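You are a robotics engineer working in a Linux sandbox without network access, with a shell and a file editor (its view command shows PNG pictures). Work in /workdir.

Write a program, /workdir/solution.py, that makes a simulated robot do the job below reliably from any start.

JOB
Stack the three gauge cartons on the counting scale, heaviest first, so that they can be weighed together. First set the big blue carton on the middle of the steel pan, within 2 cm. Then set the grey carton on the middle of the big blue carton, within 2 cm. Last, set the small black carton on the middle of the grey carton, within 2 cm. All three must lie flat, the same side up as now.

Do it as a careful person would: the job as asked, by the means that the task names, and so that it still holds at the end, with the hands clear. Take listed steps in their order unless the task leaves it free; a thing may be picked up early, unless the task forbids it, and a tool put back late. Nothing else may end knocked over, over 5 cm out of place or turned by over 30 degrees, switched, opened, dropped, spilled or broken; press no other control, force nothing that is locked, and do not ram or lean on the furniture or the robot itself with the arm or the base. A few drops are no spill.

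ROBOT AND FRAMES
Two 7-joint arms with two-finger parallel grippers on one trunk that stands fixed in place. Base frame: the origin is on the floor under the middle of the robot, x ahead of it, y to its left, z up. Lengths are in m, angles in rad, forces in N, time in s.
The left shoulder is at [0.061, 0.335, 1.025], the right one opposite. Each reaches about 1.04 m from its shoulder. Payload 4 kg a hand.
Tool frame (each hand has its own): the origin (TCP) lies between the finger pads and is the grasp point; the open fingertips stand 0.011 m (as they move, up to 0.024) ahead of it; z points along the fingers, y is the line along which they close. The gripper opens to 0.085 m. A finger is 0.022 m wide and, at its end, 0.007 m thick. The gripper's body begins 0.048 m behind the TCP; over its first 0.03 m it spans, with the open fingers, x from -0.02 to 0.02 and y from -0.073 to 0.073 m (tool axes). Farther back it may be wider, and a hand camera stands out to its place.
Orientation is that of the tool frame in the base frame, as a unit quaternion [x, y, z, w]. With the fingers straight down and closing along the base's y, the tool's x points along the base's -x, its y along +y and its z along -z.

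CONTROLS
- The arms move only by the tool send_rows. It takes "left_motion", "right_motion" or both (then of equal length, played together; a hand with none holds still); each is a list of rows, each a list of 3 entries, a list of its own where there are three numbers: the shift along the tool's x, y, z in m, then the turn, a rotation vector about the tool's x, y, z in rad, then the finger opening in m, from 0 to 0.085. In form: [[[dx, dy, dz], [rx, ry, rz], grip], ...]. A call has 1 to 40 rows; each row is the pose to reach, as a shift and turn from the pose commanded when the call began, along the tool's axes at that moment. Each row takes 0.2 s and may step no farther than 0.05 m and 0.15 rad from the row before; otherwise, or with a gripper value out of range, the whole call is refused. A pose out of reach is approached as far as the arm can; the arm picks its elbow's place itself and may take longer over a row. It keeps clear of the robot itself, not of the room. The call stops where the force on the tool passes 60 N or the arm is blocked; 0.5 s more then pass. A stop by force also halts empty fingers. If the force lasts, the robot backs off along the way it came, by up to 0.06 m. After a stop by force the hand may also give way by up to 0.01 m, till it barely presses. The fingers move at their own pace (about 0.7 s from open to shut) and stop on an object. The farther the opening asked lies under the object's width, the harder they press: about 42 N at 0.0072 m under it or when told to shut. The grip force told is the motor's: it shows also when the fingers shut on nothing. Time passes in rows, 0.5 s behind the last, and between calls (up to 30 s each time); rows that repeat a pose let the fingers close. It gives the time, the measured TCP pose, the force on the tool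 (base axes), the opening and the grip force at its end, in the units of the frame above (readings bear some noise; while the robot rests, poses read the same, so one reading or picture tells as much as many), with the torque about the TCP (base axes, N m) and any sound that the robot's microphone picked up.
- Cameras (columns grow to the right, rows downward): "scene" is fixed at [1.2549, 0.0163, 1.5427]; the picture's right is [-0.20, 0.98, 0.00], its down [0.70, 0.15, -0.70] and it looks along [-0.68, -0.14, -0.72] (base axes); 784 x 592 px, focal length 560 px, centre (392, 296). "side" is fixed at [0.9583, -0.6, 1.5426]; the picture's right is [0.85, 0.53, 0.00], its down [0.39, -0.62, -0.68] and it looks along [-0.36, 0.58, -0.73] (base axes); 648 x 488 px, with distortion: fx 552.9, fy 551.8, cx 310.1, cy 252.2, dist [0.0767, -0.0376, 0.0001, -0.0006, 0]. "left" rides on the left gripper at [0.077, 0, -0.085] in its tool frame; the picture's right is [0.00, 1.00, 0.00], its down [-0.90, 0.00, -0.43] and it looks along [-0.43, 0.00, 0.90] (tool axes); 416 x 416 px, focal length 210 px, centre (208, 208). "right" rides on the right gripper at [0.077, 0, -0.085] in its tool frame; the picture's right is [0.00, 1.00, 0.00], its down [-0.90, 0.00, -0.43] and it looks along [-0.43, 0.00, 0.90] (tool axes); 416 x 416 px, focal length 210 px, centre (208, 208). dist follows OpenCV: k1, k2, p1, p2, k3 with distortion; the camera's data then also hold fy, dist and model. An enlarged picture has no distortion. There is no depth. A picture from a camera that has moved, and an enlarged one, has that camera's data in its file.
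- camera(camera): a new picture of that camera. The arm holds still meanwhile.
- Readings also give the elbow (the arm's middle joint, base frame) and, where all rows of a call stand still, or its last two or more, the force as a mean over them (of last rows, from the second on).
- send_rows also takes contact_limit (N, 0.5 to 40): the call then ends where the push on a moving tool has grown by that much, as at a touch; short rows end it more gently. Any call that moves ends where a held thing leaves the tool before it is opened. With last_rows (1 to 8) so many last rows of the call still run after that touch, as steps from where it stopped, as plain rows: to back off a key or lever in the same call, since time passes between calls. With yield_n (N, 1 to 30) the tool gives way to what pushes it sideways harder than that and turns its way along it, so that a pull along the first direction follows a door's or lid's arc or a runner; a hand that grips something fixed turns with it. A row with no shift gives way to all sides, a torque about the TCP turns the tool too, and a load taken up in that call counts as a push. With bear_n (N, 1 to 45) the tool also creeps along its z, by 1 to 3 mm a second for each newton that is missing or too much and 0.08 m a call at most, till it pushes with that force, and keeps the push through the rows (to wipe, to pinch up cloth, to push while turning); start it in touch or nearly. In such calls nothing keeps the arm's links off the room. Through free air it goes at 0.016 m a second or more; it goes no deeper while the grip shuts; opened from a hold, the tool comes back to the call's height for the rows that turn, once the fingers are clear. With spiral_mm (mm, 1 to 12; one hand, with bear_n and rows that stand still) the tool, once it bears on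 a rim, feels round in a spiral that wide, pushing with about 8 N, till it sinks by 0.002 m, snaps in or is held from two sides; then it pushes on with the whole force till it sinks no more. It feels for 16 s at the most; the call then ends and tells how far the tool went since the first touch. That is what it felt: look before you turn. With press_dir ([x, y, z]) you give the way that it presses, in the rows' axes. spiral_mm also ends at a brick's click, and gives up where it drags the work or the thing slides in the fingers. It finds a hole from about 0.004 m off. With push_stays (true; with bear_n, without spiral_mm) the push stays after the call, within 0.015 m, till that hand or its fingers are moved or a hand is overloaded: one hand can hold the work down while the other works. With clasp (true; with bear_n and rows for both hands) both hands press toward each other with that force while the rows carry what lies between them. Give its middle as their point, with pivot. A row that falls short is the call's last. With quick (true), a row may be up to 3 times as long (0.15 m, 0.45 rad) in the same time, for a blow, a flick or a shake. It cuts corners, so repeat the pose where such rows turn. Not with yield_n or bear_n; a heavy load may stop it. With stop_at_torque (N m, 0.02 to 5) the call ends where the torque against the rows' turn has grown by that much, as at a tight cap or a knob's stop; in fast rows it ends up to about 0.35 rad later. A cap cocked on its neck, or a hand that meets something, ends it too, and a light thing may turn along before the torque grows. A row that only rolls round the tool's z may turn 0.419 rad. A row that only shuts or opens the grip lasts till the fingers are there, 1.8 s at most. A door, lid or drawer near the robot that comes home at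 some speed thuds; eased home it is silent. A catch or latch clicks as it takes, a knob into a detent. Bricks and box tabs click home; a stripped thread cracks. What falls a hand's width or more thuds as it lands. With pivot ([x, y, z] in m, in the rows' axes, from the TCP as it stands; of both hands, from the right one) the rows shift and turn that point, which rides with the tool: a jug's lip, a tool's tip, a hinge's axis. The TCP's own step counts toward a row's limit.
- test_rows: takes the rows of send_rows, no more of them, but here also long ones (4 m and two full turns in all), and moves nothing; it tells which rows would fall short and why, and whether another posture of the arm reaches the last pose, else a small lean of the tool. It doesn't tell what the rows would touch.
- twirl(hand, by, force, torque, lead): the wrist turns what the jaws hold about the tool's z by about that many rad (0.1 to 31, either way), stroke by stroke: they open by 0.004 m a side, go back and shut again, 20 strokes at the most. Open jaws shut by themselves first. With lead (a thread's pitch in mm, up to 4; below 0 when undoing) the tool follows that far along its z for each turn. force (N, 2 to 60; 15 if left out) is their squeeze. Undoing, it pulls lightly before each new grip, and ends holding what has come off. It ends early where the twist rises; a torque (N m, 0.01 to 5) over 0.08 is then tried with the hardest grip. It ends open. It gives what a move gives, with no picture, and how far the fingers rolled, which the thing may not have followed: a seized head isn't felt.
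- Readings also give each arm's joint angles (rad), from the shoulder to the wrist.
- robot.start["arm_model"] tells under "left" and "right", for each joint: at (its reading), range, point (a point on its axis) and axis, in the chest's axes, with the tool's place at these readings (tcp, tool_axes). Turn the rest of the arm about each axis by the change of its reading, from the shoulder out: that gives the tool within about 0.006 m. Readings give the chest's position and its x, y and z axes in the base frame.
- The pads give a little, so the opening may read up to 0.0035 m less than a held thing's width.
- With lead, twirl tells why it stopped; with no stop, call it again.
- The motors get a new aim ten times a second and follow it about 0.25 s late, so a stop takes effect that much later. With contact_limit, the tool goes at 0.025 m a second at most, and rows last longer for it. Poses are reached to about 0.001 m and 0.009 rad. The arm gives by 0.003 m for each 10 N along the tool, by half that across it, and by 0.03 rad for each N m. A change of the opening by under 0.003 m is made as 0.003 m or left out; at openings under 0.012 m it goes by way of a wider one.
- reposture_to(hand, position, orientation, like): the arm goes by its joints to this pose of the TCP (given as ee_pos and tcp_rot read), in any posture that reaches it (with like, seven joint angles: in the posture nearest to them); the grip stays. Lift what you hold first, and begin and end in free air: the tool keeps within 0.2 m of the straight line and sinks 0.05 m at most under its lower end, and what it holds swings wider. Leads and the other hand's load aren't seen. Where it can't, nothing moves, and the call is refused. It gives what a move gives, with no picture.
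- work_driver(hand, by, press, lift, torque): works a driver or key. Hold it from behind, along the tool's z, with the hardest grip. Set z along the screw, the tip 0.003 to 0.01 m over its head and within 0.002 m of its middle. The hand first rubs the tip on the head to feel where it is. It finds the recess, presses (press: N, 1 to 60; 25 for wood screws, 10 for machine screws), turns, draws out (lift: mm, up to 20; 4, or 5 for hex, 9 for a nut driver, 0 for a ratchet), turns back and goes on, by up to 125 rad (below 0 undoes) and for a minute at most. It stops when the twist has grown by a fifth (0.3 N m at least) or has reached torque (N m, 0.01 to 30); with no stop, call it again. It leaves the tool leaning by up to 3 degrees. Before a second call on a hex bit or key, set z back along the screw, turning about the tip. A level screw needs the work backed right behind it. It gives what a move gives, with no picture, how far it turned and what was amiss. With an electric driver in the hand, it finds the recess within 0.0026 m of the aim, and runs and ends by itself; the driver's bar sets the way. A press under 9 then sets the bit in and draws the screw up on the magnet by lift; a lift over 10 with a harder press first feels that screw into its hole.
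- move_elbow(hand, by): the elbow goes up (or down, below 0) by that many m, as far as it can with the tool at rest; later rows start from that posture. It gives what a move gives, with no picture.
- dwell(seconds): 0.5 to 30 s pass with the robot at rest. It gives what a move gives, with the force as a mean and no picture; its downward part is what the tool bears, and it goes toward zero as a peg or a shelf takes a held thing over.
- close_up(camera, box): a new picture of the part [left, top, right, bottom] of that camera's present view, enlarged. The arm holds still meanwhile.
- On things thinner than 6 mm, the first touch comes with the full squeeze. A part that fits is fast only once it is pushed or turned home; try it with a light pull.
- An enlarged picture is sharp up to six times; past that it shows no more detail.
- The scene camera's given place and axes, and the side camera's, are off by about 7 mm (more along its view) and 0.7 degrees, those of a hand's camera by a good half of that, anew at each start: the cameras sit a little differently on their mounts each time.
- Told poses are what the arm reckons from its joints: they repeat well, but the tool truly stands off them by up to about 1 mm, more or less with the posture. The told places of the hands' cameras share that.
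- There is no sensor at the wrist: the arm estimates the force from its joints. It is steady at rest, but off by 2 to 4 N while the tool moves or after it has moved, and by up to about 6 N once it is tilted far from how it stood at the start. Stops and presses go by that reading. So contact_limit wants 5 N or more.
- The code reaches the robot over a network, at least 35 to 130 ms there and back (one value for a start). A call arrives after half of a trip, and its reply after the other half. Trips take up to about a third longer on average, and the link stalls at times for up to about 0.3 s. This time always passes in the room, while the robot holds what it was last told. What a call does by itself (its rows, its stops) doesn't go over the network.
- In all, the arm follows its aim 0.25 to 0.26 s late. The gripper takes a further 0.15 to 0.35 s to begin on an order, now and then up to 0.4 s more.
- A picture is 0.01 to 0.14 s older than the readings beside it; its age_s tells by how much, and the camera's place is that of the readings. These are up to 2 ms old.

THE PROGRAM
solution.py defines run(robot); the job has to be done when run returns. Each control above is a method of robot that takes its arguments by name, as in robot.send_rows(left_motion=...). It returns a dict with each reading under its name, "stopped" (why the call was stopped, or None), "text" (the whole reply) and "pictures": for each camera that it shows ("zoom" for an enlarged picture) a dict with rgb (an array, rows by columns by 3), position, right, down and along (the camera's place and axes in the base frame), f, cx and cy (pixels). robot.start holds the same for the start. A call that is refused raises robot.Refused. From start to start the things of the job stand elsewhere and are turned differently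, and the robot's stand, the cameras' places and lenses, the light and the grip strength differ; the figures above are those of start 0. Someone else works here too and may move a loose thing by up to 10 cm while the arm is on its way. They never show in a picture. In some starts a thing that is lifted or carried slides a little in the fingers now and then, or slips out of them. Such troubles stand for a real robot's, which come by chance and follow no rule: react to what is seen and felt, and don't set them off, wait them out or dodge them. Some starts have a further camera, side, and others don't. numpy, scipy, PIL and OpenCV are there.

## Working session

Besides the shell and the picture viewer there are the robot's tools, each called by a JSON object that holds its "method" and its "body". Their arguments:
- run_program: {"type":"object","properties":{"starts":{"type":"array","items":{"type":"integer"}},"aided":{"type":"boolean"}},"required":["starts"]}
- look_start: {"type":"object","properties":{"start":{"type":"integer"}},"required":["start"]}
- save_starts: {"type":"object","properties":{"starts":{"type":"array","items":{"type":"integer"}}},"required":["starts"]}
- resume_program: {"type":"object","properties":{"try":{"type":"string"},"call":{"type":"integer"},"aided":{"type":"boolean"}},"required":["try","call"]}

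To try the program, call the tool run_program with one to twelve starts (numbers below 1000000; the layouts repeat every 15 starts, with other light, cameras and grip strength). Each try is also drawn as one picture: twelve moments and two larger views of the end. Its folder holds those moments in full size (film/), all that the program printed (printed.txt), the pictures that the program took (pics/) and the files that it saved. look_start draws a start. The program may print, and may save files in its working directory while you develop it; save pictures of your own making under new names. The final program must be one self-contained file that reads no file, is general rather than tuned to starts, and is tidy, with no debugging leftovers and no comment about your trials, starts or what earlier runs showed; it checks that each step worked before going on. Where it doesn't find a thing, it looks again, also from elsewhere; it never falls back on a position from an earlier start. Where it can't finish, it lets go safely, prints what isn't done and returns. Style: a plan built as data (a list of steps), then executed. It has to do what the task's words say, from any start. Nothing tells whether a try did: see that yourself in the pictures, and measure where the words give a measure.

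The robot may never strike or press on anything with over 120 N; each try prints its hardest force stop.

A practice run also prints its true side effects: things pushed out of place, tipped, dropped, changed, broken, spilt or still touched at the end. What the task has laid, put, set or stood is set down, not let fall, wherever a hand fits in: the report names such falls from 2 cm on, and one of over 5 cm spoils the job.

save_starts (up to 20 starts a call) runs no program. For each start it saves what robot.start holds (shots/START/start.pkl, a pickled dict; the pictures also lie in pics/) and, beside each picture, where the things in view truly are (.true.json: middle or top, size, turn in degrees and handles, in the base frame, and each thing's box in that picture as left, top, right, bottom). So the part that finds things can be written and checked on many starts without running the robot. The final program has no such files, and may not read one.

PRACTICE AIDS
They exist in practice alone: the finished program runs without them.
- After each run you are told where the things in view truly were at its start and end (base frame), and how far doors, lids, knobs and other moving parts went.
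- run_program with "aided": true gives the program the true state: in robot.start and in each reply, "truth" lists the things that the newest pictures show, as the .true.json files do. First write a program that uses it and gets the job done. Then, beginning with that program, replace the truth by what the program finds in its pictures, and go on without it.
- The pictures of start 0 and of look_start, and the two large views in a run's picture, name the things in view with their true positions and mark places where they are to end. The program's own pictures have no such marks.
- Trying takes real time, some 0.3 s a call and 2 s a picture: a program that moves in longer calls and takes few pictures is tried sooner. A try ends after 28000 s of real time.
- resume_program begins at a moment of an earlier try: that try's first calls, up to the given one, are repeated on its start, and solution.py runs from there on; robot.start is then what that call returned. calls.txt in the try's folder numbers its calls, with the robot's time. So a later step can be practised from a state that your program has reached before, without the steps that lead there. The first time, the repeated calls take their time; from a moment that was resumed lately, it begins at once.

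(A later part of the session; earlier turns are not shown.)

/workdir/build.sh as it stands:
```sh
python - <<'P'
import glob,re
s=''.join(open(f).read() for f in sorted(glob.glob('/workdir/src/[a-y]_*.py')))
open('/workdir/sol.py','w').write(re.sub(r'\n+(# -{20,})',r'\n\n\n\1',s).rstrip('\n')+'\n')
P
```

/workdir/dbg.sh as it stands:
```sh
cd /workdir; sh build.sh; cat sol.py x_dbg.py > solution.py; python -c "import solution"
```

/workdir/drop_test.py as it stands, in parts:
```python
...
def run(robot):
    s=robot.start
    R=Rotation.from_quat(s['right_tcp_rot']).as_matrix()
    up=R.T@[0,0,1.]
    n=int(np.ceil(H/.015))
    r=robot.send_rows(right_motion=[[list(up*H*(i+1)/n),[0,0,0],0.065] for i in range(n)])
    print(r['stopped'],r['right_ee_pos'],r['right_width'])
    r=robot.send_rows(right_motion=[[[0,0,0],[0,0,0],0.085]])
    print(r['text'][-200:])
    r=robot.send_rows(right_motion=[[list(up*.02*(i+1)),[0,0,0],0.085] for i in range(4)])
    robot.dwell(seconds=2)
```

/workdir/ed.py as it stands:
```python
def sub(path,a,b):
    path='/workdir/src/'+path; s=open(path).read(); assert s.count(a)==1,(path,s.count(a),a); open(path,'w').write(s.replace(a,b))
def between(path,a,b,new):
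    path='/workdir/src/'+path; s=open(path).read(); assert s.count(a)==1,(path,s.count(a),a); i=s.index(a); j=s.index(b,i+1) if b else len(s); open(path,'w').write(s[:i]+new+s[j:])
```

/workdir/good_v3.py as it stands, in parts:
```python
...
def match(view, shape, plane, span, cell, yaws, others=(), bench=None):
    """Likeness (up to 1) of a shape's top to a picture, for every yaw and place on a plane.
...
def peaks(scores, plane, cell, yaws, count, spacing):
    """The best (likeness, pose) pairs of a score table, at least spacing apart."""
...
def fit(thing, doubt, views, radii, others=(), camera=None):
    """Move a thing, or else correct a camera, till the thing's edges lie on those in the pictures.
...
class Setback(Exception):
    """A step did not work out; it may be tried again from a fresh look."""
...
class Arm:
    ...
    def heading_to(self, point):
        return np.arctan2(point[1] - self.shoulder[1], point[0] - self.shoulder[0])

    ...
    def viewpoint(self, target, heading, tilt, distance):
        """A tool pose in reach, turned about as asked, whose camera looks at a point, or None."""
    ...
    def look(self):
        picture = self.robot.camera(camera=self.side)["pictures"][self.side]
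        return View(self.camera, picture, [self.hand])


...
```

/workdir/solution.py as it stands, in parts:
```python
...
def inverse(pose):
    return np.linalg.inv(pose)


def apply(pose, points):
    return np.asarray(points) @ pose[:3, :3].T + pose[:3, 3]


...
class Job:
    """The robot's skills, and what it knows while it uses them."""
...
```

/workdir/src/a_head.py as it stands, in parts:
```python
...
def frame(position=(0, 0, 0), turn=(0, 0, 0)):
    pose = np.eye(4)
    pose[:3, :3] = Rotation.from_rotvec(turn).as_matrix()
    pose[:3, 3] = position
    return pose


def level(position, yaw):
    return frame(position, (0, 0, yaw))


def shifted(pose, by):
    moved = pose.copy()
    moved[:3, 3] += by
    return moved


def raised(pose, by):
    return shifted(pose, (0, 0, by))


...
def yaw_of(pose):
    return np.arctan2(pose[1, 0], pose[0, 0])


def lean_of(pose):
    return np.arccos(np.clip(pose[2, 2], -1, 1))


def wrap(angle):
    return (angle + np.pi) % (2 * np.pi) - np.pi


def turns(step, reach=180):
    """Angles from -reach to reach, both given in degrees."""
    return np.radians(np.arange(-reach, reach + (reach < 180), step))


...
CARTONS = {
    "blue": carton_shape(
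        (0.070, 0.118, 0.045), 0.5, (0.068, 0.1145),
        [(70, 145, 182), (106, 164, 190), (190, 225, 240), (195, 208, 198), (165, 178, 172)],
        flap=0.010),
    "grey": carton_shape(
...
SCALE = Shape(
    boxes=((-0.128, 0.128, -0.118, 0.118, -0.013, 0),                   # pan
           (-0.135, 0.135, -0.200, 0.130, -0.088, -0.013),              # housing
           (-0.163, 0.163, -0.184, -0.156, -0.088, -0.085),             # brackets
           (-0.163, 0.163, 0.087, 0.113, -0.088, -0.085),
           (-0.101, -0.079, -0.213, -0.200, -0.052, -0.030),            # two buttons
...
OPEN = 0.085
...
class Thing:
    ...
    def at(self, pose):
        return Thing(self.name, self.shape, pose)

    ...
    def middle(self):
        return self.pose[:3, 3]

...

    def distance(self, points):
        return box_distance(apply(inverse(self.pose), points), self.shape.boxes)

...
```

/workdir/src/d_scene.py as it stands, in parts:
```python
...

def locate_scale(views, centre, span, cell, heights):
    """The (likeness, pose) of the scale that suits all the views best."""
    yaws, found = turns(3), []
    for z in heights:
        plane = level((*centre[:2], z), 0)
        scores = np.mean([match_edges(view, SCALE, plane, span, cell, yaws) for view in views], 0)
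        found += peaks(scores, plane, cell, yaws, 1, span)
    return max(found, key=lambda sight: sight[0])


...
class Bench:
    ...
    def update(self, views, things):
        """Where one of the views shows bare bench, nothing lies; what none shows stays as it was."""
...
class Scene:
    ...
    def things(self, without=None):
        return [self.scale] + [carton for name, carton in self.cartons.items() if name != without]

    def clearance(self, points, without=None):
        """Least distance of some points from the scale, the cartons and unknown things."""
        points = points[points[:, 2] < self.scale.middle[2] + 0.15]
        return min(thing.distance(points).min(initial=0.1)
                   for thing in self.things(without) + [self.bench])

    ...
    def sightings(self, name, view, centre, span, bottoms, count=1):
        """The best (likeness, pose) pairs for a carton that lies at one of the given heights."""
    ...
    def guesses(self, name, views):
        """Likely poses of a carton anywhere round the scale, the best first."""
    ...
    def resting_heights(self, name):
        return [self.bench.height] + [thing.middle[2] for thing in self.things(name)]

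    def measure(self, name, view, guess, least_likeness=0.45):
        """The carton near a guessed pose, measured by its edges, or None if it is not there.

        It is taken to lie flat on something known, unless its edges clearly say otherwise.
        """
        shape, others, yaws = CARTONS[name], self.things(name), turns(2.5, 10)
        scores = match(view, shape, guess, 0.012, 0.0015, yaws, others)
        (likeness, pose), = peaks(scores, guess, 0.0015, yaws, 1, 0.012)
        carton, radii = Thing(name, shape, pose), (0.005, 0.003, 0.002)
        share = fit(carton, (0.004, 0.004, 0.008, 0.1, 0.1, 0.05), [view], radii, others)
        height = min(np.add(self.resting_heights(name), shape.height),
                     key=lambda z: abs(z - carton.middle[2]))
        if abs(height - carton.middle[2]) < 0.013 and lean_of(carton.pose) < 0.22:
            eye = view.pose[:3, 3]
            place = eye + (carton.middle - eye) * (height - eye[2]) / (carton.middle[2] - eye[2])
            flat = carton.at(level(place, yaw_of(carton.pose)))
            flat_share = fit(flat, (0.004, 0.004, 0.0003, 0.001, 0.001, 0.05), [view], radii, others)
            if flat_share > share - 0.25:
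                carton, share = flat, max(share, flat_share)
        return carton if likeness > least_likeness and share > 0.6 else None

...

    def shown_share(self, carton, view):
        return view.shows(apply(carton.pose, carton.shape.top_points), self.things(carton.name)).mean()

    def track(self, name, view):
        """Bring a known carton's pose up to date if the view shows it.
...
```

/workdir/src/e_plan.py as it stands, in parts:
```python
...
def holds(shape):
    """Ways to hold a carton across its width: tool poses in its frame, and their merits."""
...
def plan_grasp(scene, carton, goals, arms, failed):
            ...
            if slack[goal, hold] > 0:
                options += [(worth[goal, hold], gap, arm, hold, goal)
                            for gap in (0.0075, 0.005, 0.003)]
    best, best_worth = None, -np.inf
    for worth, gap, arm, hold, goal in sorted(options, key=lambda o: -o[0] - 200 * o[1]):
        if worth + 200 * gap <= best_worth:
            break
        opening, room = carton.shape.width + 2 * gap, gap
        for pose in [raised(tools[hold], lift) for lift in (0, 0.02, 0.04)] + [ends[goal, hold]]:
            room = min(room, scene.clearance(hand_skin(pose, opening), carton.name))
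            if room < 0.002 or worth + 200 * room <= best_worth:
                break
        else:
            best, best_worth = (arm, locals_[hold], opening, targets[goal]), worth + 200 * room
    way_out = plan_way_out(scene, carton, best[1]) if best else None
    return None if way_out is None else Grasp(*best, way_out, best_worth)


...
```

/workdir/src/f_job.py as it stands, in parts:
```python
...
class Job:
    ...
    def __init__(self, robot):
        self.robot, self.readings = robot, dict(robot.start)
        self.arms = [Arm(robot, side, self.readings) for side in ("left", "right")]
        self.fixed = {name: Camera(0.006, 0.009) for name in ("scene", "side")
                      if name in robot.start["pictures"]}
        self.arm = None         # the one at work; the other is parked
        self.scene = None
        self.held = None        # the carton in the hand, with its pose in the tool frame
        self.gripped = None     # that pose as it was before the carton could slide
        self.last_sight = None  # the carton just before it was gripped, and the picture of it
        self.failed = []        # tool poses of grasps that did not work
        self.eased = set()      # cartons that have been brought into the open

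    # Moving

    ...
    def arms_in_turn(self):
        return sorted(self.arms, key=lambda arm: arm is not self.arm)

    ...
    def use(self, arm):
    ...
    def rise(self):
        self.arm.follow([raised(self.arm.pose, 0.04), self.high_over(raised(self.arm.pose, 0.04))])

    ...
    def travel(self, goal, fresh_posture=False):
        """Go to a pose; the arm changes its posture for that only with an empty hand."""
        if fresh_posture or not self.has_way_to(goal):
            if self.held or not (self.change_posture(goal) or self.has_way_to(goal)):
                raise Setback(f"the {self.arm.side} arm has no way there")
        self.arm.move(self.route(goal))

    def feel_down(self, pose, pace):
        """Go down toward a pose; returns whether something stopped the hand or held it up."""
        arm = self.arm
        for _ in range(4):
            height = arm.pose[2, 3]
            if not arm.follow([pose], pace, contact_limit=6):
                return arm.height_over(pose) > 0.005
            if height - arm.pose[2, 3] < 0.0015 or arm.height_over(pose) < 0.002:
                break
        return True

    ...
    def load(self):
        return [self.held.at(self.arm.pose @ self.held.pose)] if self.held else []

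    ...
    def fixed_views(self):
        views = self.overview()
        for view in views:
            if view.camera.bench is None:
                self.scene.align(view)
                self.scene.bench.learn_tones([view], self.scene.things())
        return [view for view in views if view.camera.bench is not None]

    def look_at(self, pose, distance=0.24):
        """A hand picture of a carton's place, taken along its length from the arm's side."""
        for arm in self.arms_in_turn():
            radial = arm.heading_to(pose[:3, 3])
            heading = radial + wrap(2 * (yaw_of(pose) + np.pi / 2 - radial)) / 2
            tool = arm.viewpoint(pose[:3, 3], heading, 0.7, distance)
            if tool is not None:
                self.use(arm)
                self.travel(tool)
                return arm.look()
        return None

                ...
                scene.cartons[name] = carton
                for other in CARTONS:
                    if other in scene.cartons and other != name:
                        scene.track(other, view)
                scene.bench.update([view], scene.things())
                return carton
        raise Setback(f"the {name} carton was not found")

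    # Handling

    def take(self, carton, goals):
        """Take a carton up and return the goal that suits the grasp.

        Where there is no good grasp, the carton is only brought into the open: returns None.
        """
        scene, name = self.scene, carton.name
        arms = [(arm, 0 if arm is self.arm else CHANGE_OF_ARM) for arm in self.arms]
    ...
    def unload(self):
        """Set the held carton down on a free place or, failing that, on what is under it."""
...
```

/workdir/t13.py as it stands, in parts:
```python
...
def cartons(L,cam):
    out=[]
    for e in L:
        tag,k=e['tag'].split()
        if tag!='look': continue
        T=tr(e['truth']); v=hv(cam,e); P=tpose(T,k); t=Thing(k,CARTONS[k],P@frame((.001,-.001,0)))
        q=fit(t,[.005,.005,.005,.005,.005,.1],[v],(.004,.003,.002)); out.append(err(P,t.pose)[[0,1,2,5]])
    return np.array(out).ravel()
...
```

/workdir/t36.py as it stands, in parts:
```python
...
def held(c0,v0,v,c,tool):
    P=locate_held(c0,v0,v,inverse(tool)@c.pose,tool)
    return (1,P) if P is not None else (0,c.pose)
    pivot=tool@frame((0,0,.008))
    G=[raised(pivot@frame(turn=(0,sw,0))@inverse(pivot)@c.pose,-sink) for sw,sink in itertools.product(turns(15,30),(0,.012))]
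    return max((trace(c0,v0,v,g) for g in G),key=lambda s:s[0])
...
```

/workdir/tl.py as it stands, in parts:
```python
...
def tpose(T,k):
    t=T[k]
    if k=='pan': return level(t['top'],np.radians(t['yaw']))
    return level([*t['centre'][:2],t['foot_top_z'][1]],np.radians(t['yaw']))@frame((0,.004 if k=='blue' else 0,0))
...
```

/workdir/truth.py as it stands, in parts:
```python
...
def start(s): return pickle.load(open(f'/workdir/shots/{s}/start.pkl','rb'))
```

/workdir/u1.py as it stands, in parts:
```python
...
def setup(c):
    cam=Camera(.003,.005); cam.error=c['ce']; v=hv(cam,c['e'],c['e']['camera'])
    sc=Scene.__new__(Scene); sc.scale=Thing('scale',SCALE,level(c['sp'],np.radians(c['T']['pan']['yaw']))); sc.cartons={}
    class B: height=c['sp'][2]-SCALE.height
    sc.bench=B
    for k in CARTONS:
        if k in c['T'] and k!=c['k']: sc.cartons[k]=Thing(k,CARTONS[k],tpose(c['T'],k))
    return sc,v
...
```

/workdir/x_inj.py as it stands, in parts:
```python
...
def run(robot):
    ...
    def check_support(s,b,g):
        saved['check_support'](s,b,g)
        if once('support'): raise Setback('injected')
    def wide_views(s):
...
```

```bash
cd /workdir && rm -rf src_v3b && cp -r src src_v3b && python - <<'P'
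from ed import *
between('d_scene.py','    def measure(self, name','    def shown_share','''    def best_match(self, name, views, planes, span, cell, yaws):
        """The (likeness, pose) of a carton's top that suits the views best, on one of the planes."""
        shape, others, found = CARTONS[name], self.things(name), []
        for plane in planes:
            scores = np.mean([match(view, shape, plane, span, cell, yaws, others) for view in views], 0)
            found += peaks(scores, plane, cell, yaws, 1, span)
        return max(found, key=lambda sight: sight[0])

    def fitted(self, name, views, pose, doubt):
        """A carton laid on its edges in the views, and the share of them that were found."""
        carton = Thing(name, CARTONS[name], pose)
        return carton, fit(carton, doubt, views, (0.005, 0.003, 0.002), self.things(name))

    def settled(self, name, views, pose, sag, lean):
        """Like fitted; within the given sag and lean of lying flat on something, it does so."""
        carton, share = self.fitted(name, views, pose, IN_SPACE)
        height = min(np.add(self.resting_heights(name), carton.shape.height),
                     key=lambda z: abs(z - carton.middle[2]))
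        if abs(height - carton.middle[2]) < sag and lean_of(carton.pose) < lean:
            eye = views[0].pose[:3, 3]
            place = eye + (carton.middle - eye) * (height - eye[2]) / (carton.middle[2] - eye[2])
            flat, flat_share = self.fitted(name, views, level(place, yaw_of(carton.pose)), IN_PLANE)
            if flat_share > share - 0.25:
                return flat, max(share, flat_share)
        return carton, share

    def measure(self, name, view, guess, least_likeness=0.45):
        """The carton near a guessed pose, or None if it is not there.

        One view tells little of a lean: a carton that is known to lean keeps its plane.
        """
        likeness, pose = self.best_match(name, [view], [guess], 0.012, 0.0015, turns(2.5, 10))
        if is_level(guess):
            carton, share = self.settled(name, [view], pose, 0.013, 0.22)
        else:
            carton, share = self.fitted(name, [view], pose, IN_PLANE)
        return carton if likeness > least_likeness and share > 0.6 else None

    def study(self, name, views, pose):
        """Like measure, from several sides and a rough guess: the carton may lean on something."""
        search = (0.024, 0.003, turns(5, 10))
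        for scope in (1, 0.4):
            planes = [raised(pose, scope * lift) for lift in np.linspace(-0.05, 0.05, 11)]
            _, pose = self.best_match(name, views, planes, *search)
            planes = [pose @ frame(turn=(scope * pitch, scope * roll, 0))
                      for pitch, roll in itertools.product(turns(15, 45), turns(20, 40))]
            likeness, pose = self.best_match(name, views, planes, *search)
        carton, share = self.settled(name, views, pose, 0.005, 0.09)
        return carton if likeness > 0.45 and share > 0.6 else None

    def spot(self, name, view, centre, span):
        """The rough pose of a carton that may have any turn and lie at any height, or None."""
        top = max(self.resting_heights(name))
        bottoms = np.arange(self.bench.height, top + 0.01, SCALE.height / 5)
        (likeness, pose), = self.sightings(name, view, centre, span, bottoms)
        return pose if likeness > 0.4 else None

    def seek(self, name, view, centre, span):
        guess = self.spot(name, view, centre, span)
        return None if guess is None else self.measure(name, view, guess)

''')
sub('d_scene.py','''def locate_scale(views''','''IN_SPACE = (0.004, 0.004, 0.008, 0.1, 0.1, 0.05)          # how far a carton's pose may be off
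IN_PLANE = (0.004, 0.004, 0.0003, 0.001, 0.001, 0.05)


def locate_scale(views''')
sub('a_head.py','''def wrap(angle):''','''def is_level(pose):
    return lean_of(pose) < 0.002


def wrap(angle):''')
between('f_job.py','    def look_at(self','    # Handling','''    def look_at(self, pose, distance=0.24, turn=0.0, tilt=0.7):
        """A hand picture of a carton's place, taken along its length from the arm's side."""
        for arm, farther in itertools.product(self.arms_in_turn(), (0, 0.06, 0.12)):
            radial = arm.heading_to(pose[:3, 3])
            heading = radial + wrap(2 * (yaw_of(pose) + np.pi / 2 - radial)) / 2
            tool = arm.viewpoint(pose[:3, 3], heading + turn, tilt, distance + farther)
            if tool is not None and self.scene.clearance(hand_skin(tool, OPEN)) > 0.02:
                self.use(arm)
                self.travel(tool)
                return arm.look()
        return None

    def places_to_look(self, name):
        scene, bench = self.scene, self.scene.bench
        if name in scene.cartons:
            yield scene.cartons.pop(name).pose
        self.wary = True
        self.rise()
        yield from sorted(scene.guesses(name, self.fixed_views()), key=bench.is_beyond)[:3]
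        for x, y in ((0, -0.3), (0, 0), (0.22, -0.3), (-0.2, -0.3), (-0.2, 0), (0.24, 0)):
            view = self.look_at(scene.scale.pose @ frame((x, y, -0.04)), 0.4)
            yield from sorted(scene.guesses(name, [view] if view else []), key=bench.is_beyond)[:1]

    def examine(self, name, place, view):
        """The carton at or near the place that a view shows, or None.

        Unless it lies flat where it was expected, it is looked at from two more sides.
        """
        scene = self.scene
        carton = scene.measure(name, view, place)
        if carton and is_level(carton.pose) and not self.wary:
            return carton
        guess = carton.pose if carton else scene.spot(name, view, place[:3, 3], 0.14)
        if guess is None:
            return None
        sides = [self.look_at(guess, 0.27, turn, 0.9) for turn in (-0.6, 0.6)]
        views = [view] + [side for side in sides if side]
        return scene.study(name, views, guess) or scene.measure(name, view, guess)

    def find(self, name):
        """Measure a carton from close by, and with it whatever lies round it."""
        scene = self.scene
        for place in self.places_to_look(name):
            view = self.look_at(place)
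            carton = view and self.examine(name, place, view)
            if carton:
                scene.cartons[name], self.wary = carton, False
                for other in CARTONS:
                    if other in scene.cartons and other != name:
                        scene.track(other, view)
                scene.bench.update([view], scene.things())
                return carton
        raise Setback(f"the {name} carton was not found")

''')
sub('f_job.py','''        self.eased = set()      # cartons that have been brought into the open
''','''        self.eased = set()      # cartons that have been brought into the open
        self.wary = False       # whether the next carton sought may have fallen or been moved
''')
sub('f_job.py','''        arm = self.arm
        if self.held and arm.holds(self.held.shape.width):
            self.unload()''','''        arm, self.wary = self.arm, True
        if self.held and arm.holds(self.held.shape.width):
            self.unload()''')
sub('d_scene.py','''    def distance(self, points):
        above''','''    def is_beyond(self, pose):
        return self.at(self.to_edge, [pose[:3, 3]])[0] == 0

    def distance(self, points):
        above''')
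sub('e_plan.py','''        for pose in [raised(tools[hold], lift) for lift in (0, 0.02, 0.04)] + [ends[goal, hold]]:
            room = min(room, scene.clearance(hand_skin(pose, opening), carton.name))
            if room < 0.002 or worth + 200 * room <= best_worth:
                break''','''        way_in = [shifted(tools[hold], carton.pose[:3, 2] * lift) for lift in (0, 0.02, 0.04)]
        for hand in (hand_skin(pose, opening) for pose in way_in + [ends[goal, hold]]):
            room = min(room, scene.clearance(hand, carton.name))
            if (room < 0.002 or hand[:, 2].min() < scene.bench.height + 0.001
                    or worth + 200 * room <= best_worth):
                break''')
P
sh build.sh && python -c "import sol" && cat > u3.py <<'P'
from u1 import *
import good_v3 as G
C=pickle.load(open('flat.pkl','rb')); R=[]; n=0; leans=[]
for c in C[::2]:
    sc,v=setup(c); k=c['k']; P=tpose(c['T'],k)@frame((.002,-.002,0))
    a=sc.measure(k,v,P); sc.__class__=G.Scene; b=sc.measure(k,v,P)
    if (a is None)!=(b is None) or a and abs(a.pose-b.pose).max()>1e-6: print('diff',c['run'],c['i'])
    if a: leans.append(lean_of(a.pose))
    else: n+=1
leans=np.array(leans); print(n,len(leans),np.sort(leans)[-20:]*1000)
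P
python u3.py
```

```text
0 289 [ 0.1  0.1  0.1  0.1  0.1  0.1  0.1  0.1  0.1  0.1  0.1  0.1  0.1  0.1  0.1  0.1  0.1  0.1 15.5 42.3]
```

```bash
cd /workdir && cat > x_lean.py <<'P'


# ---- practice only: set each carton down leaning once
_run4=run
def run(robot):
    global stack_goals
    saved=stack_goals,Job.put_down,Job.__init__; J=[]
    seed=int(abs(robot.start['left_ee_pos'][0])*1e4+abs(robot.start['right_ee_pos'][1])*1e4); rng=np.random.default_rng(seed)
    pending={k:str(rng.choice(v)) for k,v in SCEN.items()}; print('SCEN',pending)
    def leaning(shape,edge,yaw,low,angle,side=False):
        half=(shape.width if side else shape.length)/2; run_=(edge[2]-low)/np.sin(angle); assert half<run_<2*half,(run_,half)
        P=level(edge,yaw)@frame(turn=(angle,0,0))@frame((0,half-run_,shape.height))
        return [(P@level((0,0,0),t+side*np.pi/2),0) for t in(0,np.pi)]
    def goals(shape,support):
        name=[k for k in CARTONS if CARTONS[k] is shape][0]; how=pending.get(name); sc=J[0].scene; S=sc.scale.pose; y=yaw_of(S); pan=S[2,3]; b=sc.bench.height
        ang=lambda h,l:np.arcsin(h/l)
        if how=='button': return leaning(shape,apply(S,(-.02,-.210,-.030)),y,b,ang(.058,shape.length-.005))
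        if how=='housing': return leaning(shape,apply(S,(.028,-.2,-.016)),y,b,ang(.072,shape.length-.008))
        if how=='ledge': return leaning(shape,apply(S,(0,-.118,0)),y,pan-.013,ang(.013,.068))
        if how=='ledge side': return leaning(shape,apply(S,(0,-.118,0)),y,pan-.013,ang(.013,shape.width*.8),True)
        if how in('on end','on flank','on side'):
            B=sc.cartons['blue'].pose; s=1 if abs(wrap(yaw_of(B)-y))<np.pi/2 else -1; B=B@level((0,0,0),0 if s>0 else np.pi)
            if how=='on end':
                return leaning(shape,apply(B,(0,-.059-.01*(s>0),0)),yaw_of(B),pan-.013*(name=='grey'),ang(.045+.013*(name=='grey'),shape.length*.8))
            if how=='on flank': return leaning(shape,apply(B,(.035,0,0)),yaw_of(B)+np.pi/2,pan,ang(.045,.083))
        if how in('on black','on black side'):
            B=sc.cartons['black'].pose; out=[]
            for t,h in((np.pi/2,.0245),(-np.pi/2,.0245),(0,.045),(np.pi,.045)):
                Q=B@level((0,0,0),t); side=how.endswith('side')
                for g,c in leaning(shape,apply(Q,(0,-h,0)),yaw_of(Q),b,ang(.018,shape.width*.85 if side else .085),side):
                    sk=Thing(name,shape,g).skin
                    if sc.bench.at(sc.bench.to_edge,sk).min()>.005 and min(t.distance(sk).min() for t in sc.things(name)+[sc.bench] if t is not sc.cartons['black'])>.004: out.append((g,0))
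            if out: return out
            pending.pop(name)
        return saved[0](shape,support)
    def put_down(s,goal):
        name=s.held.name
        try: saved[1](s,goal)
        finally:
            if lean_of(goal)>.05 and not s.held or lean_of(goal)>.05 and s.arm.holds(s.held.shape.width): print('LEANED',name,pending.pop(name,None),round(np.degrees(lean_of(goal))))
        if lean_of(goal)>.05:
            s.held=s.scene.cartons.pop(name); s.held=s.held.at(inverse(s.arm.pose)@s.held.pose); raise Setback('injected')
    def init(s,r): saved[2](s,r); J.append(s)
    stack_goals,Job.put_down,Job.__init__=goals,put_down,init
    try: _run4(robot)
    finally: stack_goals,Job.put_down,Job.__init__=saved
SCEN={'blue':['button','ledge','ledge side','on black','on black side'],'grey':['button','housing','ledge','on end','on flank','on black','on black side'],'black':['button','ledge','ledge side']}
P
sh dbg.sh && cat x_lean.py >> solution.py && python -c "import solution"
```

```text
(no output)
```

{"method": "run_program", "body": {"starts": [0,2,4,6,8,10], "aided": true}}

```text
start 0: the program ran to its end; ended at 485 s after 312 calls; force stops 0; side effects: none; picture: runs/030_start0/film.png
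truly, at the start (base frame, m): gauge carton middle [0.525, -0.097, 0.822], turned -45.0 degrees; counting scale pan top [0.849, 0.029, 0.888], turned -45.0 degrees; gauge carton middle [0.632, -0.181, 0.817], turned -45.0 degrees; gauge carton middle [0.701, -0.372, 0.809], turned -45.0 degrees; counting scale tare button middle [0.639, -0.054, 0.847], slid to -0.0 (shut 0.0, open 0.003); counting scale one piece button middle [0.688, -0.104, 0.847], slid to -0.0 (shut 0.0, open 0.003)
truly, at the end (base frame, m): gauge carton middle [0.846, 0.027, 0.909], turned -44.0 degrees; gauge carton middle [0.844, 0.026, 0.949], turned -44.0 degrees; gauge carton middle [0.844, 0.027, 0.975], turned -105.0 degrees
truly, parts that move: counting scale tare button slides from 0 (shut) to 3 (open) mm: -0 at the start, -0 to -0 on the way, -0 at the end; counting scale one piece button slides from 0 (shut) to 3 (open) mm: -0 at the start, -0 to -0 on the way, -0 at the end; counting scale power switch turns from 0 (shut) to 70 (open) degrees: 0 at the start, 0 to 0 on the way, 0 at the end; scale pan slides from -2 (shut) to 6 (open) mm: -0 at the start, -0 to 1.7 on the way, 1.2 at the end; first sorting bench top drawer slides from 0 (shut) to 380 (open) mm: 0 at the start, 0 to 0 on the way, 0 at the end; first sorting bench middle drawer slides from 0 (shut) to 380 (open) mm: 0 at the start, 0 to 0 on the way, 0 at the end
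SCEN {'blue': 'on black side', 'grey': 'ledge', 'black': 'ledge side'}
set the blue carton on the pan: the right arm did not arrive (stopped in row 4 (right hand): the held thing left the tool; the commanded pose is now the measured one)
set the blue carton on the pan: the right arm did not arrive (stopped in row 4 (right hand): the held thing left the tool; the commanded pose is now the measured one)
LEANED grey ledge 11
set the grey carton on the blue one: injected
LEANED black ledge side 19
set the black carton on the grey one: injected
set the black carton on the grey one: the black carton is no longer where it was
set the black carton on the grey one: the right arm did not arrive (stopped in row 5 (right hand): the held thing left the tool; the commanded pose is now the measured one)

start 2: the program ran to its end; ended at 438 s after 260 calls; force stops 0; side effects: none; picture: runs/030_start2/film.png
truly, at the start (base frame, m): gauge carton middle [0.448, -0.098, 0.822], turned -45.0 degrees; counting scale pan top [0.778, 0.099, 0.888], turned -45.0 degrees; gauge carton middle [0.532, -0.156, 0.817], turned -45.0 degrees; gauge carton middle [0.73, -0.24, 0.809], turned -45.0 degrees; counting scale tare button middle [0.568, 0.016, 0.847], slid to -0.0 (shut 0.0, open 0.003); counting scale one piece button middle [0.617, -0.033, 0.847], slid to -0.0 (shut 0.0, open 0.003); scale pan middle [0.778, 0.099, 0.883], slid to -0.0 (shut -0.002, open 0.006); counting scale power switch middle [0.682, -0.11, 0.845], turned to 0.0 degrees (shut 0.0, open 70.0)
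truly, at the end (base frame, m): gauge carton middle [0.774, 0.095, 0.909], turned -44.0 degrees; counting scale pan top [0.778, 0.099, 0.887], turned -45.0 degrees; gauge carton middle [0.775, 0.095, 0.949], turned -45.0 degrees; gauge carton middle [0.777, 0.093, 0.975], turned -45.0 degrees
truly, parts that move: counting scale tare button slides from 0 (shut) to 3 (open) mm: -0 at the start, -0 to -0 on the way, -0 at the end; counting scale one piece button slides from 0 (shut) to 3 (open) mm: -0 at the start, -0 to 0.1 on the way, -0 at the end; scale pan slides from -2 (shut) to 6 (open) mm: -0 at the start, -0 to 2.2 on the way, 1.2 at the end; counting scale power switch turns from 0 (shut) to 70 (open) degrees: 0 at the start, 0 to 0 on the way, 0 at the end; first sorting bench top drawer slides from 0 (shut) to 380 (open) mm: 0 at the start, 0 to 0 on the way, 0 at the end; first sorting bench middle drawer slides from 0 (shut) to 380 (open) mm: 0 at the start, 0 to 0 on the way, 0 at the end
SCEN {'blue': 'on black side', 'grey': 'on end', 'black': 'button'}
LEANED blue on black side 18
set the blue carton on the pan: injected
LEANED grey on end 37
set the grey carton on the blue one: the grey carton did not meet its support at the right height
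set the black carton on the grey one: the grey carton has been moved
LEANED black button 43
set the black carton on the grey one: injected

start 4: the program ran to its end; ended at 411 s after 300 calls; force stops 0; side effects: none; picture: runs/030_start4/film.png
truly, at the start (base frame, m): gauge carton middle [0.583, -0.094, 0.822], turned -45.0 degrees; counting scale pan top [0.884, 0.064, 0.888], turned -45.0 degrees; gauge carton middle [0.714, -0.174, 0.817], turned -45.0 degrees; gauge carton middle [0.74, -0.275, 0.809], turned -45.0 degrees; counting scale tare button middle [0.674, -0.019, 0.847], slid to -0.0 (shut 0.0, open 0.003); counting scale one piece button middle [0.723, -0.068, 0.847], slid to -0.0 (shut 0.0, open 0.003); counting scale power switch middle [0.788, -0.145, 0.845], turned to 0.0 degrees (shut 0.0, open 70.0); large hex nut middle [0.81, -0.337, 0.812], turned -70.0 degrees
truly, at the end (base frame, m): gauge carton middle [0.878, 0.063, 0.91], turned -84.0 degrees; counting scale pan top [0.884, 0.064, 0.887], turned -45.0 degrees; gauge carton middle [0.544, -0.065, 0.817], turned -96.0 degrees; gauge carton middle [0.74, -0.275, 0.809], turned -45.0 degrees
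truly, parts that move: counting scale tare button slides from 0 (shut) to 3 (open) mm: -0 at the start, -0 to -0 on the way, -0 at the end; counting scale one piece button slides from 0 (shut) to 3 (open) mm: -0 at the start, -0 to -0 on the way, -0 at the end; counting scale power switch turns from 0 (shut) to 70 (open) degrees: 0 at the start, 0 to 0 on the way, 0 at the end; scale pan slides from -2 (shut) to 6 (open) mm: -0 at the start, -0 to 0.8 on the way, 0.7 at the end; first sorting bench top drawer slides from 0 (shut) to 380 (open) mm: 0 at the start, 0 to 0 on the way, 0 at the end
SCEN {'blue': 'on black side', 'grey': 'on flank', 'black': 'ledge side'}
not done: set the grey carton on the blue one
not done: set the black carton on the grey one

start 6: the program ran to its end; ended at 311 s after 209 calls; force stops 0; side effects: none; picture: runs/030_start6/film.png
truly, at the start (base frame, m): gauge carton middle [0.505, -0.027, 0.822], turned -45.0 degrees; counting scale pan top [0.849, 0.099, 0.888], turned -45.0 degrees; gauge carton middle [0.646, -0.114, 0.817], turned -45.0 degrees; gauge carton middle [0.677, -0.197, 0.809], turned -45.0 degrees; counting scale tare button middle [0.639, 0.016, 0.847], slid to -0.0 (shut 0.0, open 0.003)
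truly, at the end (base frame, m): gauge carton middle [0.843, 0.095, 0.909], turned -50.0 degrees; counting scale pan top [0.849, 0.099, 0.887], turned -45.0 degrees; gauge carton middle [0.846, 0.099, 0.949], turned -49.0 degrees; gauge carton middle [0.845, 0.098, 0.975], turned -48.0 degrees
truly, parts that move: counting scale tare button slides from 0 (shut) to 3 (open) mm: -0 at the start, -0 to -0 on the way, -0 at the end; counting scale one piece button slides from 0 (shut) to 3 (open) mm: -0 at the start, -0 to -0 on the way, -0 at the end; counting scale power switch turns from 0 (shut) to 70 (open) degrees: 0 at the start, 0 to 0 on the way, 0 at the end; scale pan slides from -2 (shut) to 6 (open) mm: -0 at the start, -0 to 1.7 on the way, 1.2 at the end; first sorting bench top drawer slides from 0 (shut) to 380 (open) mm: 0 at the start, 0 to 0 on the way, 0 at the end; first sorting bench middle drawer slides from 0 (shut) to 380 (open) mm: 0 at the start, 0 to 0 on the way, 0 at the end
SCEN {'blue': 'on black', 'grey': 'on black side', 'black': 'ledge'}
LEANED blue on black 12
set the blue carton on the pan: injected
LEANED grey on black side 25
set the grey carton on the blue one: injected
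LEANED black ledge 11
set the black carton on the grey one: injected

start 8: the program ran to its end; ended at 470 s after 288 calls; force stops 0; side effects: none; picture: runs/030_start8/film.png
truly, at the start (base frame, m): gauge carton middle [0.516, -0.157, 0.822], turned -45.0 degrees; counting scale pan top [0.849, 0.029, 0.888], turned -45.0 degrees; gauge carton middle [0.596, -0.214, 0.817], turned -45.0 degrees; gauge carton middle [0.677, -0.28, 0.809], turned -45.0 degrees; counting scale tare button middle [0.639, -0.054, 0.847], slid to -0.0 (shut 0.0, open 0.003); counting scale one piece button middle [0.688, -0.104, 0.847], slid to -0.0 (shut 0.0, open 0.003); scale pan middle [0.849, 0.029, 0.883], slid to -0.0 (shut -0.002, open 0.006); counting scale power switch middle [0.753, -0.18, 0.845], turned to 0.0 degrees (shut 0.0, open 70.0); large hex nut middle [0.781, -0.324, 0.812], turned -70.0 degrees
truly, at the end (base frame, m): gauge carton middle [0.844, 0.024, 0.909], turned -44.0 degrees; counting scale pan top [0.849, 0.029, 0.887], turned -45.0 degrees; gauge carton middle [0.846, 0.025, 0.949], turned -46.0 degrees; gauge carton middle [0.846, 0.026, 0.975], turned -61.0 degrees
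truly, parts that move: counting scale tare button slides from 0 (shut) to 3 (open) mm: -0 at the start, -0 to -0 on the way, -0 at the end; counting scale one piece button slides from 0 (shut) to 3 (open) mm: -0 at the start, -0 to -0 on the way, -0 at the end; scale pan slides from -2 (shut) to 6 (open) mm: -0 at the start, -0 to 2 on the way, 1.2 at the end; counting scale power switch turns from 0 (shut) to 70 (open) degrees: 0 at the start, 0 to 0 on the way, 0 at the end; first sorting bench top drawer slides from 0 (shut) to 380 (open) mm: 0 at the start, 0 to 0 on the way, 0 at the end; first sorting bench middle drawer slides from 0 (shut) to 380 (open) mm: 0 at the start, 0 to 0 on the way, 0 at the end
SCEN {'blue': 'ledge', 'grey': 'on end', 'black': 'button'}
set the blue carton on the pan: the blue carton is no longer where it was
LEANED blue ledge 11
set the blue carton on the pan: injected
LEANED grey on end 37
set the grey carton on the blue one: injected
set the black carton on the grey one: the grey carton has been moved
LEANED black button 43
set the black carton on the grey one: injected
set the black carton on the grey one: the black carton is no longer where it was

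start 10: the program ran to its end; ended at 375 s after 243 calls; force stops 0; side effects: none; picture: runs/030_start10/film.png
truly, at the start (base frame, m): gauge carton middle [0.51, 0.11, 0.822], turned -45.0 degrees; counting scale pan top [0.848, 0.17, 0.888], turned -45.0 degrees; gauge carton middle [0.546, -0.042, 0.817], turned -45.0 degrees; gauge carton middle [0.688, -0.09, 0.809], turned -45.0 degrees; counting scale tare button middle [0.638, 0.087, 0.847], slid to -0.0 (shut 0.0, open 0.003); counting scale one piece button middle [0.688, 0.038, 0.847], slid to -0.0 (shut 0.0, open 0.003); counting scale power switch middle [0.753, -0.039, 0.845], turned to 0.0 degrees (shut 0.0, open 70.0)
truly, at the end (base frame, m): gauge carton middle [0.851, 0.169, 0.909], turned 131.0 degrees; gauge carton middle [0.845, 0.165, 0.949], turned -49.0 degrees; gauge carton middle [0.845, 0.163, 0.975], turned -49.0 degrees
truly, parts that move: counting scale tare button slides from 0 (shut) to 3 (open) mm: -0 at the start, -0 to -0 on the way, -0 at the end; counting scale one piece button slides from 0 (shut) to 3 (open) mm: -0 at the start, -0 to -0 on the way, -0 at the end; counting scale power switch turns from 0 (shut) to 70 (open) degrees: 0 at the start, 0 to 0 on the way, 0 at the end; scale pan slides from -2 (shut) to 6 (open) mm: -0 at the start, -0 to 1.6 on the way, 1.2 at the end; first sorting bench top drawer slides from 0 (shut) to 380 (open) mm: 0 at the start, 0 to 0 on the way, 0 at the end; first sorting bench middle drawer slides from 0 (shut) to 380 (open) mm: 0 at the start, 0 to 0 on the way, 0 at the end
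SCEN {'blue': 'on black side', 'grey': 'housing', 'black': 'ledge'}
LEANED blue on black side 18
set the blue carton on the pan: injected
LEANED grey housing 40
set the grey carton on the blue one: the grey carton did not meet its support at the right height
LEANED black ledge 11
set the black carton on the grey one: injected
```

```bash
cd /workdir && for s in 0 2 4 6 8 10; do echo "== $s"; grep -E "measure|PICK|!|FIND|DRAG|RECOVER|UNLOAD|feel_down True|TEST" runs/030_start$s/dbg.txt | cut -c1-150 | awk '/^FIND|^PICK|!|RECOVER|UNLOAD|DRAG|NONE|TEST/ || (/measure/ && !/tilt 0\/0/)' | tr '\n' '|' | sed 's/|FIND/\nFIND/g' | sed -e 's/cpu[0-9]*//g' -e 's/  */ /g' -e 's/goal\[[^]]*\]//g' -e 's/ out\[0. 0. 0.\]//g' -e 's/measure [a-z]* \[[^]]*\]/m/g' | cut -c1-520; echo; done
```

```text
== 0
FIND blue |PICK blue right tilt44 [ 0. -1.5 -5.6] w3.08 open0.085  | !move: the right arm did not arrive (stopped in row 4 (right hand): the held thing left the tool; the commanded pose is now the measured one)| !pick: the right arm did not arrive (stopped in row 4 (right hand): the held thing left the tool; the commanded pose is now the measured one)|RECOVER 
FIND blue |PICK blue right tilt44 [ 0. -1.5 -5.6] w3.08 open0.085  | !move: the right arm did not arrive (stopped in row 4 (right hand): the held thing left the tool; the commanded pose is now the measured one)| !pick: the right arm did not arrive (stopped in row 4 (right hand): the held thing left the tool; the commanded pose is now the measured one)|RECOVER 
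FIND blue |PICK blue right tilt44 [ 0. -1.5 -5.6] w3.08 open0.085  
FIND blue 
FIND grey |PICK grey right tilt40 [ 0. -4.7 -1.8] w3.09 open0.065  | !put_down: injected|RECOVER 
FIND grey | measure grey NONE|PICK grey right tilt40 [ 0. -4.7 -1.8] w3.09 open0.065 out[-12. 0. 0.]  | m yaw-45 err[ 1. -0.4 -0.1] tilt 15/16| m yaw-45 err[ 0.9 -0.4 -0. ] tilt 15/16
FIND grey 
FIND black |PICK black right tilt24 [ 0. -4.4 14.9] w2.18 open0.064  | !put_down: injected|RECOVER 
FIND black | measure black NONE| m yaw-136 err[12.2 39.6 52.2] tilt 26/0|PICK black right tilt48 [ 0. -7.5 7.4] w2.64 open0.064  | measure black NONE| !pick: the black carton is no longer where it was|RECOVER 
FIND black | measure black NONE|DRAG black right [-51.6 -30.6 0. ] | measure black NONE
FIND black | measure black NONE|PICK black right tilt44 [ 0. 5. 13.9] w0.94 open0.055  | m yaw-134 err[ 0.8 0.3 -0.8] tilt 20/19| m yaw-134 err[ 1.5 0.4 -0.8] tilt 20/19| !move: the right arm did not arrive (stopped in row 5 (right hand): the held thing left the tool; the commanded pose is now the measured one)| !pick: the right arm did not arrive (stopped in row 5 (right hand): the held thing left the tool; the commanded pose is now the measured one)|RECOVER 
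FIND black | measure black NONE|PICK black left tilt36 [ 0. 16.4 14.7] w-1.03 open0.064  | m yaw-137 err[ 0.3 0.1 -1.9] tilt 22/19| m yaw-136 err[ 0.4 -0.3 -1.9] tilt 22/19
FIND black |

== 2
FIND blue |PICK blue right tilt32 [ 0. -1.6 -5.3] w3.06 open0.085  | !put_down: injected|RECOVER 
FIND blue | m yaw-44 err[ -5.9 3.7 -10. ] tilt 17/0|PICK blue right tilt40 [ 0. -1.7 -5.4] w3.09 open0.085  | m yaw-45 err[-2.1 1.1 -2.5] tilt 17/12| m yaw-45 err[-1.6 1.1 -2.4] tilt 17/12
FIND blue 
FIND grey |PICK grey right tilt40 [ 0. -4.7 -1.8] w3.09 open0.065  | !put_down: the grey carton did not meet its support at the right height|RECOVER |UNLOAD 
FIND grey |PICK grey right tilt40 [ 0. -4.7 -1.8] w3.09 open0.065  
FIND grey 
FIND black | TEST right hand would fall short: row 4 (row 4: joint 7 at its end (1 is at the shoulder); short by 0.004 m and 0.0 rad; another posture of the ar|PICK black right tilt36 [ 0. -6.7 8.7] w1.93 open0.059  | measure grey NONE| measure grey NONE|RECOVER |UNLOAD 
FIND grey | TEST right hand would fall short: row 4, 5 (row 4: joint 7 at its end (1 is at the shoulder); short by 0.044 m and 0.401 rad; another posture of t
FIND black |PICK black right tilt36 [ 0. -6.7 8.7] w2.68 open0.064  | TEST right hand would fall short: row 3, 4, 5 (row 3: joint 4, 7 at its end (1 is at the shoulder); short by 0.002 m and 0.087 rad; no clear postu| !put_down: injected|RECOVER 
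FIND black | m yaw-41 err[ -3.4 5.8 -28.5] tilt 42/0|PICK black right tilt32 [ 0. -6. 8.9] w2.66 open0.064  | m yaw-32 err[-2.1 -1.4 -9.2] tilt 42/42| m yaw-33 err[-1.2 -1.2 -9.2] tilt 42/42
FIND black |

== 4
 measure black NONE
FIND blue |PICK blue left tilt48 [ 0. -1.1 -5.9] w2.11 open0.085  
FIND blue 
FIND grey |PICK grey right tilt40 [ 0. -4.7 -1.8] w2.84 open0.065  
FIND grey |PICK grey right tilt40 [ 0. -4.7 -1.8] w3.09 open0.065  
FIND grey |PICK grey right tilt40 [ 0. -4.7 -1.8] w3.09 open0.065  
FIND grey |PICK grey right tilt40 [ 0. -4.7 -1.8] w3.09 open0.065  
FIND grey |PICK grey right tilt40 [ 0. -4.7 -1.8] w3.09 open0.065  
FIND grey |PICK grey right tilt40 [ 0. -4.7 -1.8] w3.09 open0.065  
FIND grey |PICK grey right tilt40 [ 0. -4.7 -1.8] w3.09 open0.065  
FIND grey |PICK grey right tilt40 [ 0. -4.7 -1.8] w3.09 open0.065  
FIND grey |PICK grey right tilt40 [ 0. -4.7 -1.8] w3.09 open0.065  
FIND grey |PICK grey right tilt40 [ 0. -4.7 -1.8] w3.09 open0.065  |

== 6
 measure black NONE
FIND blue |PICK blue right tilt40 [ 0. -1.7 -5.4] w3.09 open0.085  | !put_down: injected|RECOVER 
FIND blue | m yaw-135 err[-0.9 1.9 -2.7] tilt 12/12|PICK blue right tilt60 [ 0. -2.7 2.7] w2.48 open0.085  | m yaw-136 err[-0.2 1.9 -0.9] tilt 12/12| m yaw-135 err[-0. 1.6 -1. ] tilt 12/12
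FIND blue 
FIND grey |PICK grey right tilt40 [ 0. -4.7 -1.8] w3.09 open0.065  | !put_down: injected|RECOVER 
FIND grey | m yaw-46 err[ 2.9 3.9 -10.2] tilt 26/0|PICK grey right tilt44 [ 0. -4.7 -2.2] w3.08 open0.065  | m yaw-45 err[-1. 1.3 -0.9] tilt 26/27| m yaw-46 err[-1.3 1.5 -1. ] tilt 26/27
FIND grey 
FIND black |PICK black right tilt40 [ 0. -7. 8.4] w2.69 open0.064  | !put_down: injected|RECOVER 
FIND black | measure black NONE|PICK black right tilt48 [ 0. -7.5 7.4] w2.66 open0.064  | m yaw-44 err[-0.6 1.4 -2. ] tilt 14/11| m yaw-44 err[ 0. 1.5 -2. ] tilt 14/11
FIND black |

== 8
 measure black NONE
FIND blue | TEST right hand would fall short: row 2, 3, 4 (row 2: joint 4 at its end (1 is at the shoulder); short by 0.006 m and 0.052 rad; another posture o|PICK blue right tilt40 [ 0. -1.7 -5.4] w3.09 open0.085  | measure blue NONE| !pick: the blue carton is no longer where it was|RECOVER 
FIND blue | measure blue NONE|PICK blue right tilt40 [ 0. -1.7 -5.4] w3.09 open0.085  | !put_down: injected|RECOVER 
FIND blue | measure blue NONE|PICK blue right tilt48 [ 0. -1.1 -5.9] w3.06 open0.085  | m yaw-42 err[-0.4 -1. 1.3] tilt 15/14| m yaw-42 err[-0.1 -0.9 1.3] tilt 15/14
FIND blue 
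FIND grey |PICK grey right tilt40 [ 0. -4.7 -1.8] w3.09 open0.065  | !put_down: injected|RECOVER 
FIND grey | measure grey NONE|PICK grey right tilt40 [ 0. -4.7 -1.8] w3.09 open0.065  | m yaw-44 err[ 0.7 -0.8 0.2] tilt 36/37| m yaw-44 err[ 0.9 -0.5 0.3] tilt 36/37
FIND grey 
FIND black |PICK black right tilt36 [ 0. -6.7 8.7] w2.68 open0.064  | measure grey NONE| measure grey NONE|RECOVER |UNLOAD 
FIND grey | TEST right hand would fall short: row 4, 5 (row 4: joint 7 at its end (1 is at the shoulder); short by 0.04 m and 0.349 rad; another posture of th
FIND black |PICK black right tilt36 [ 0. -6.7 8.7] w2.68 open0.064  | TEST right hand would fall short: row 4 (row 4: joint 4 at its end (1 is at the shoulder); short by 0.005 m and 0.384 rad; another posture of the | !put_down: injected|RECOVER 
FIND black | m yaw-42 err[ -1.9 3.7 -26.2] tilt 42/0|PICK black right tilt40 [ 0. -7. 8.4] w2.61 open0.064  | m yaw-42 err[-0.5 -0.7 -7.1] tilt 42/36| measure black NONE| !pick: the black carton is no longer where it was|RECOVER 
FIND black | m yaw-42 err[-1. -2.3 -7.1] tilt 42/36|PICK black right tilt36 [ 0. -6.7 8.7] w2.03 open0.064  | m yaw-42 err[ 1.2 -0.4 -3.5] tilt 42/42| m yaw-41 err[ 1. -0.1 -3.4] tilt 42/42
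FIND black |

== 10
 measure black NONE
FIND blue |PICK blue left tilt-40 [ 0. 1.7 -5.4] w2.84 open0.085  | !put_down: injected|RECOVER 
FIND blue | m yaw43 err[-3.3 -2.4 -9.4] tilt 17/0|PICK blue left tilt-44 [ 0. 1.5 -5.6] w2.99 open0.085  | m yaw44 err[ 1.4 -0.2 -2.2] tilt 17/17| m yaw44 err[ 2.1 -0.3 -2.1] tilt 17/17
FIND blue 
FIND grey |PICK grey left tilt20 [ 0. -2.7 -1.4] w2.99 open0.065  | !put_down: the grey carton did not meet its support at the right height|RECOVER |UNLOAD 
FIND grey |PICK grey left tilt48 [ 0. -4.6 -2.7] w3.06 open0.065  
FIND grey 
FIND black |PICK black right tilt40 [ 0. -7. 8.4] w2.44 open0.064  | !put_down: injected|RECOVER 
FIND black | measure black NONE|PICK black right tilt52 [ 0. -7.2 6.8] w2.64 open0.064  | m yaw-45 err[0.3 0.1 0.8] tilt 15/15| m yaw-45 err[ 0.2 -0.1 0.8] tilt 15/15
FIND black |
```

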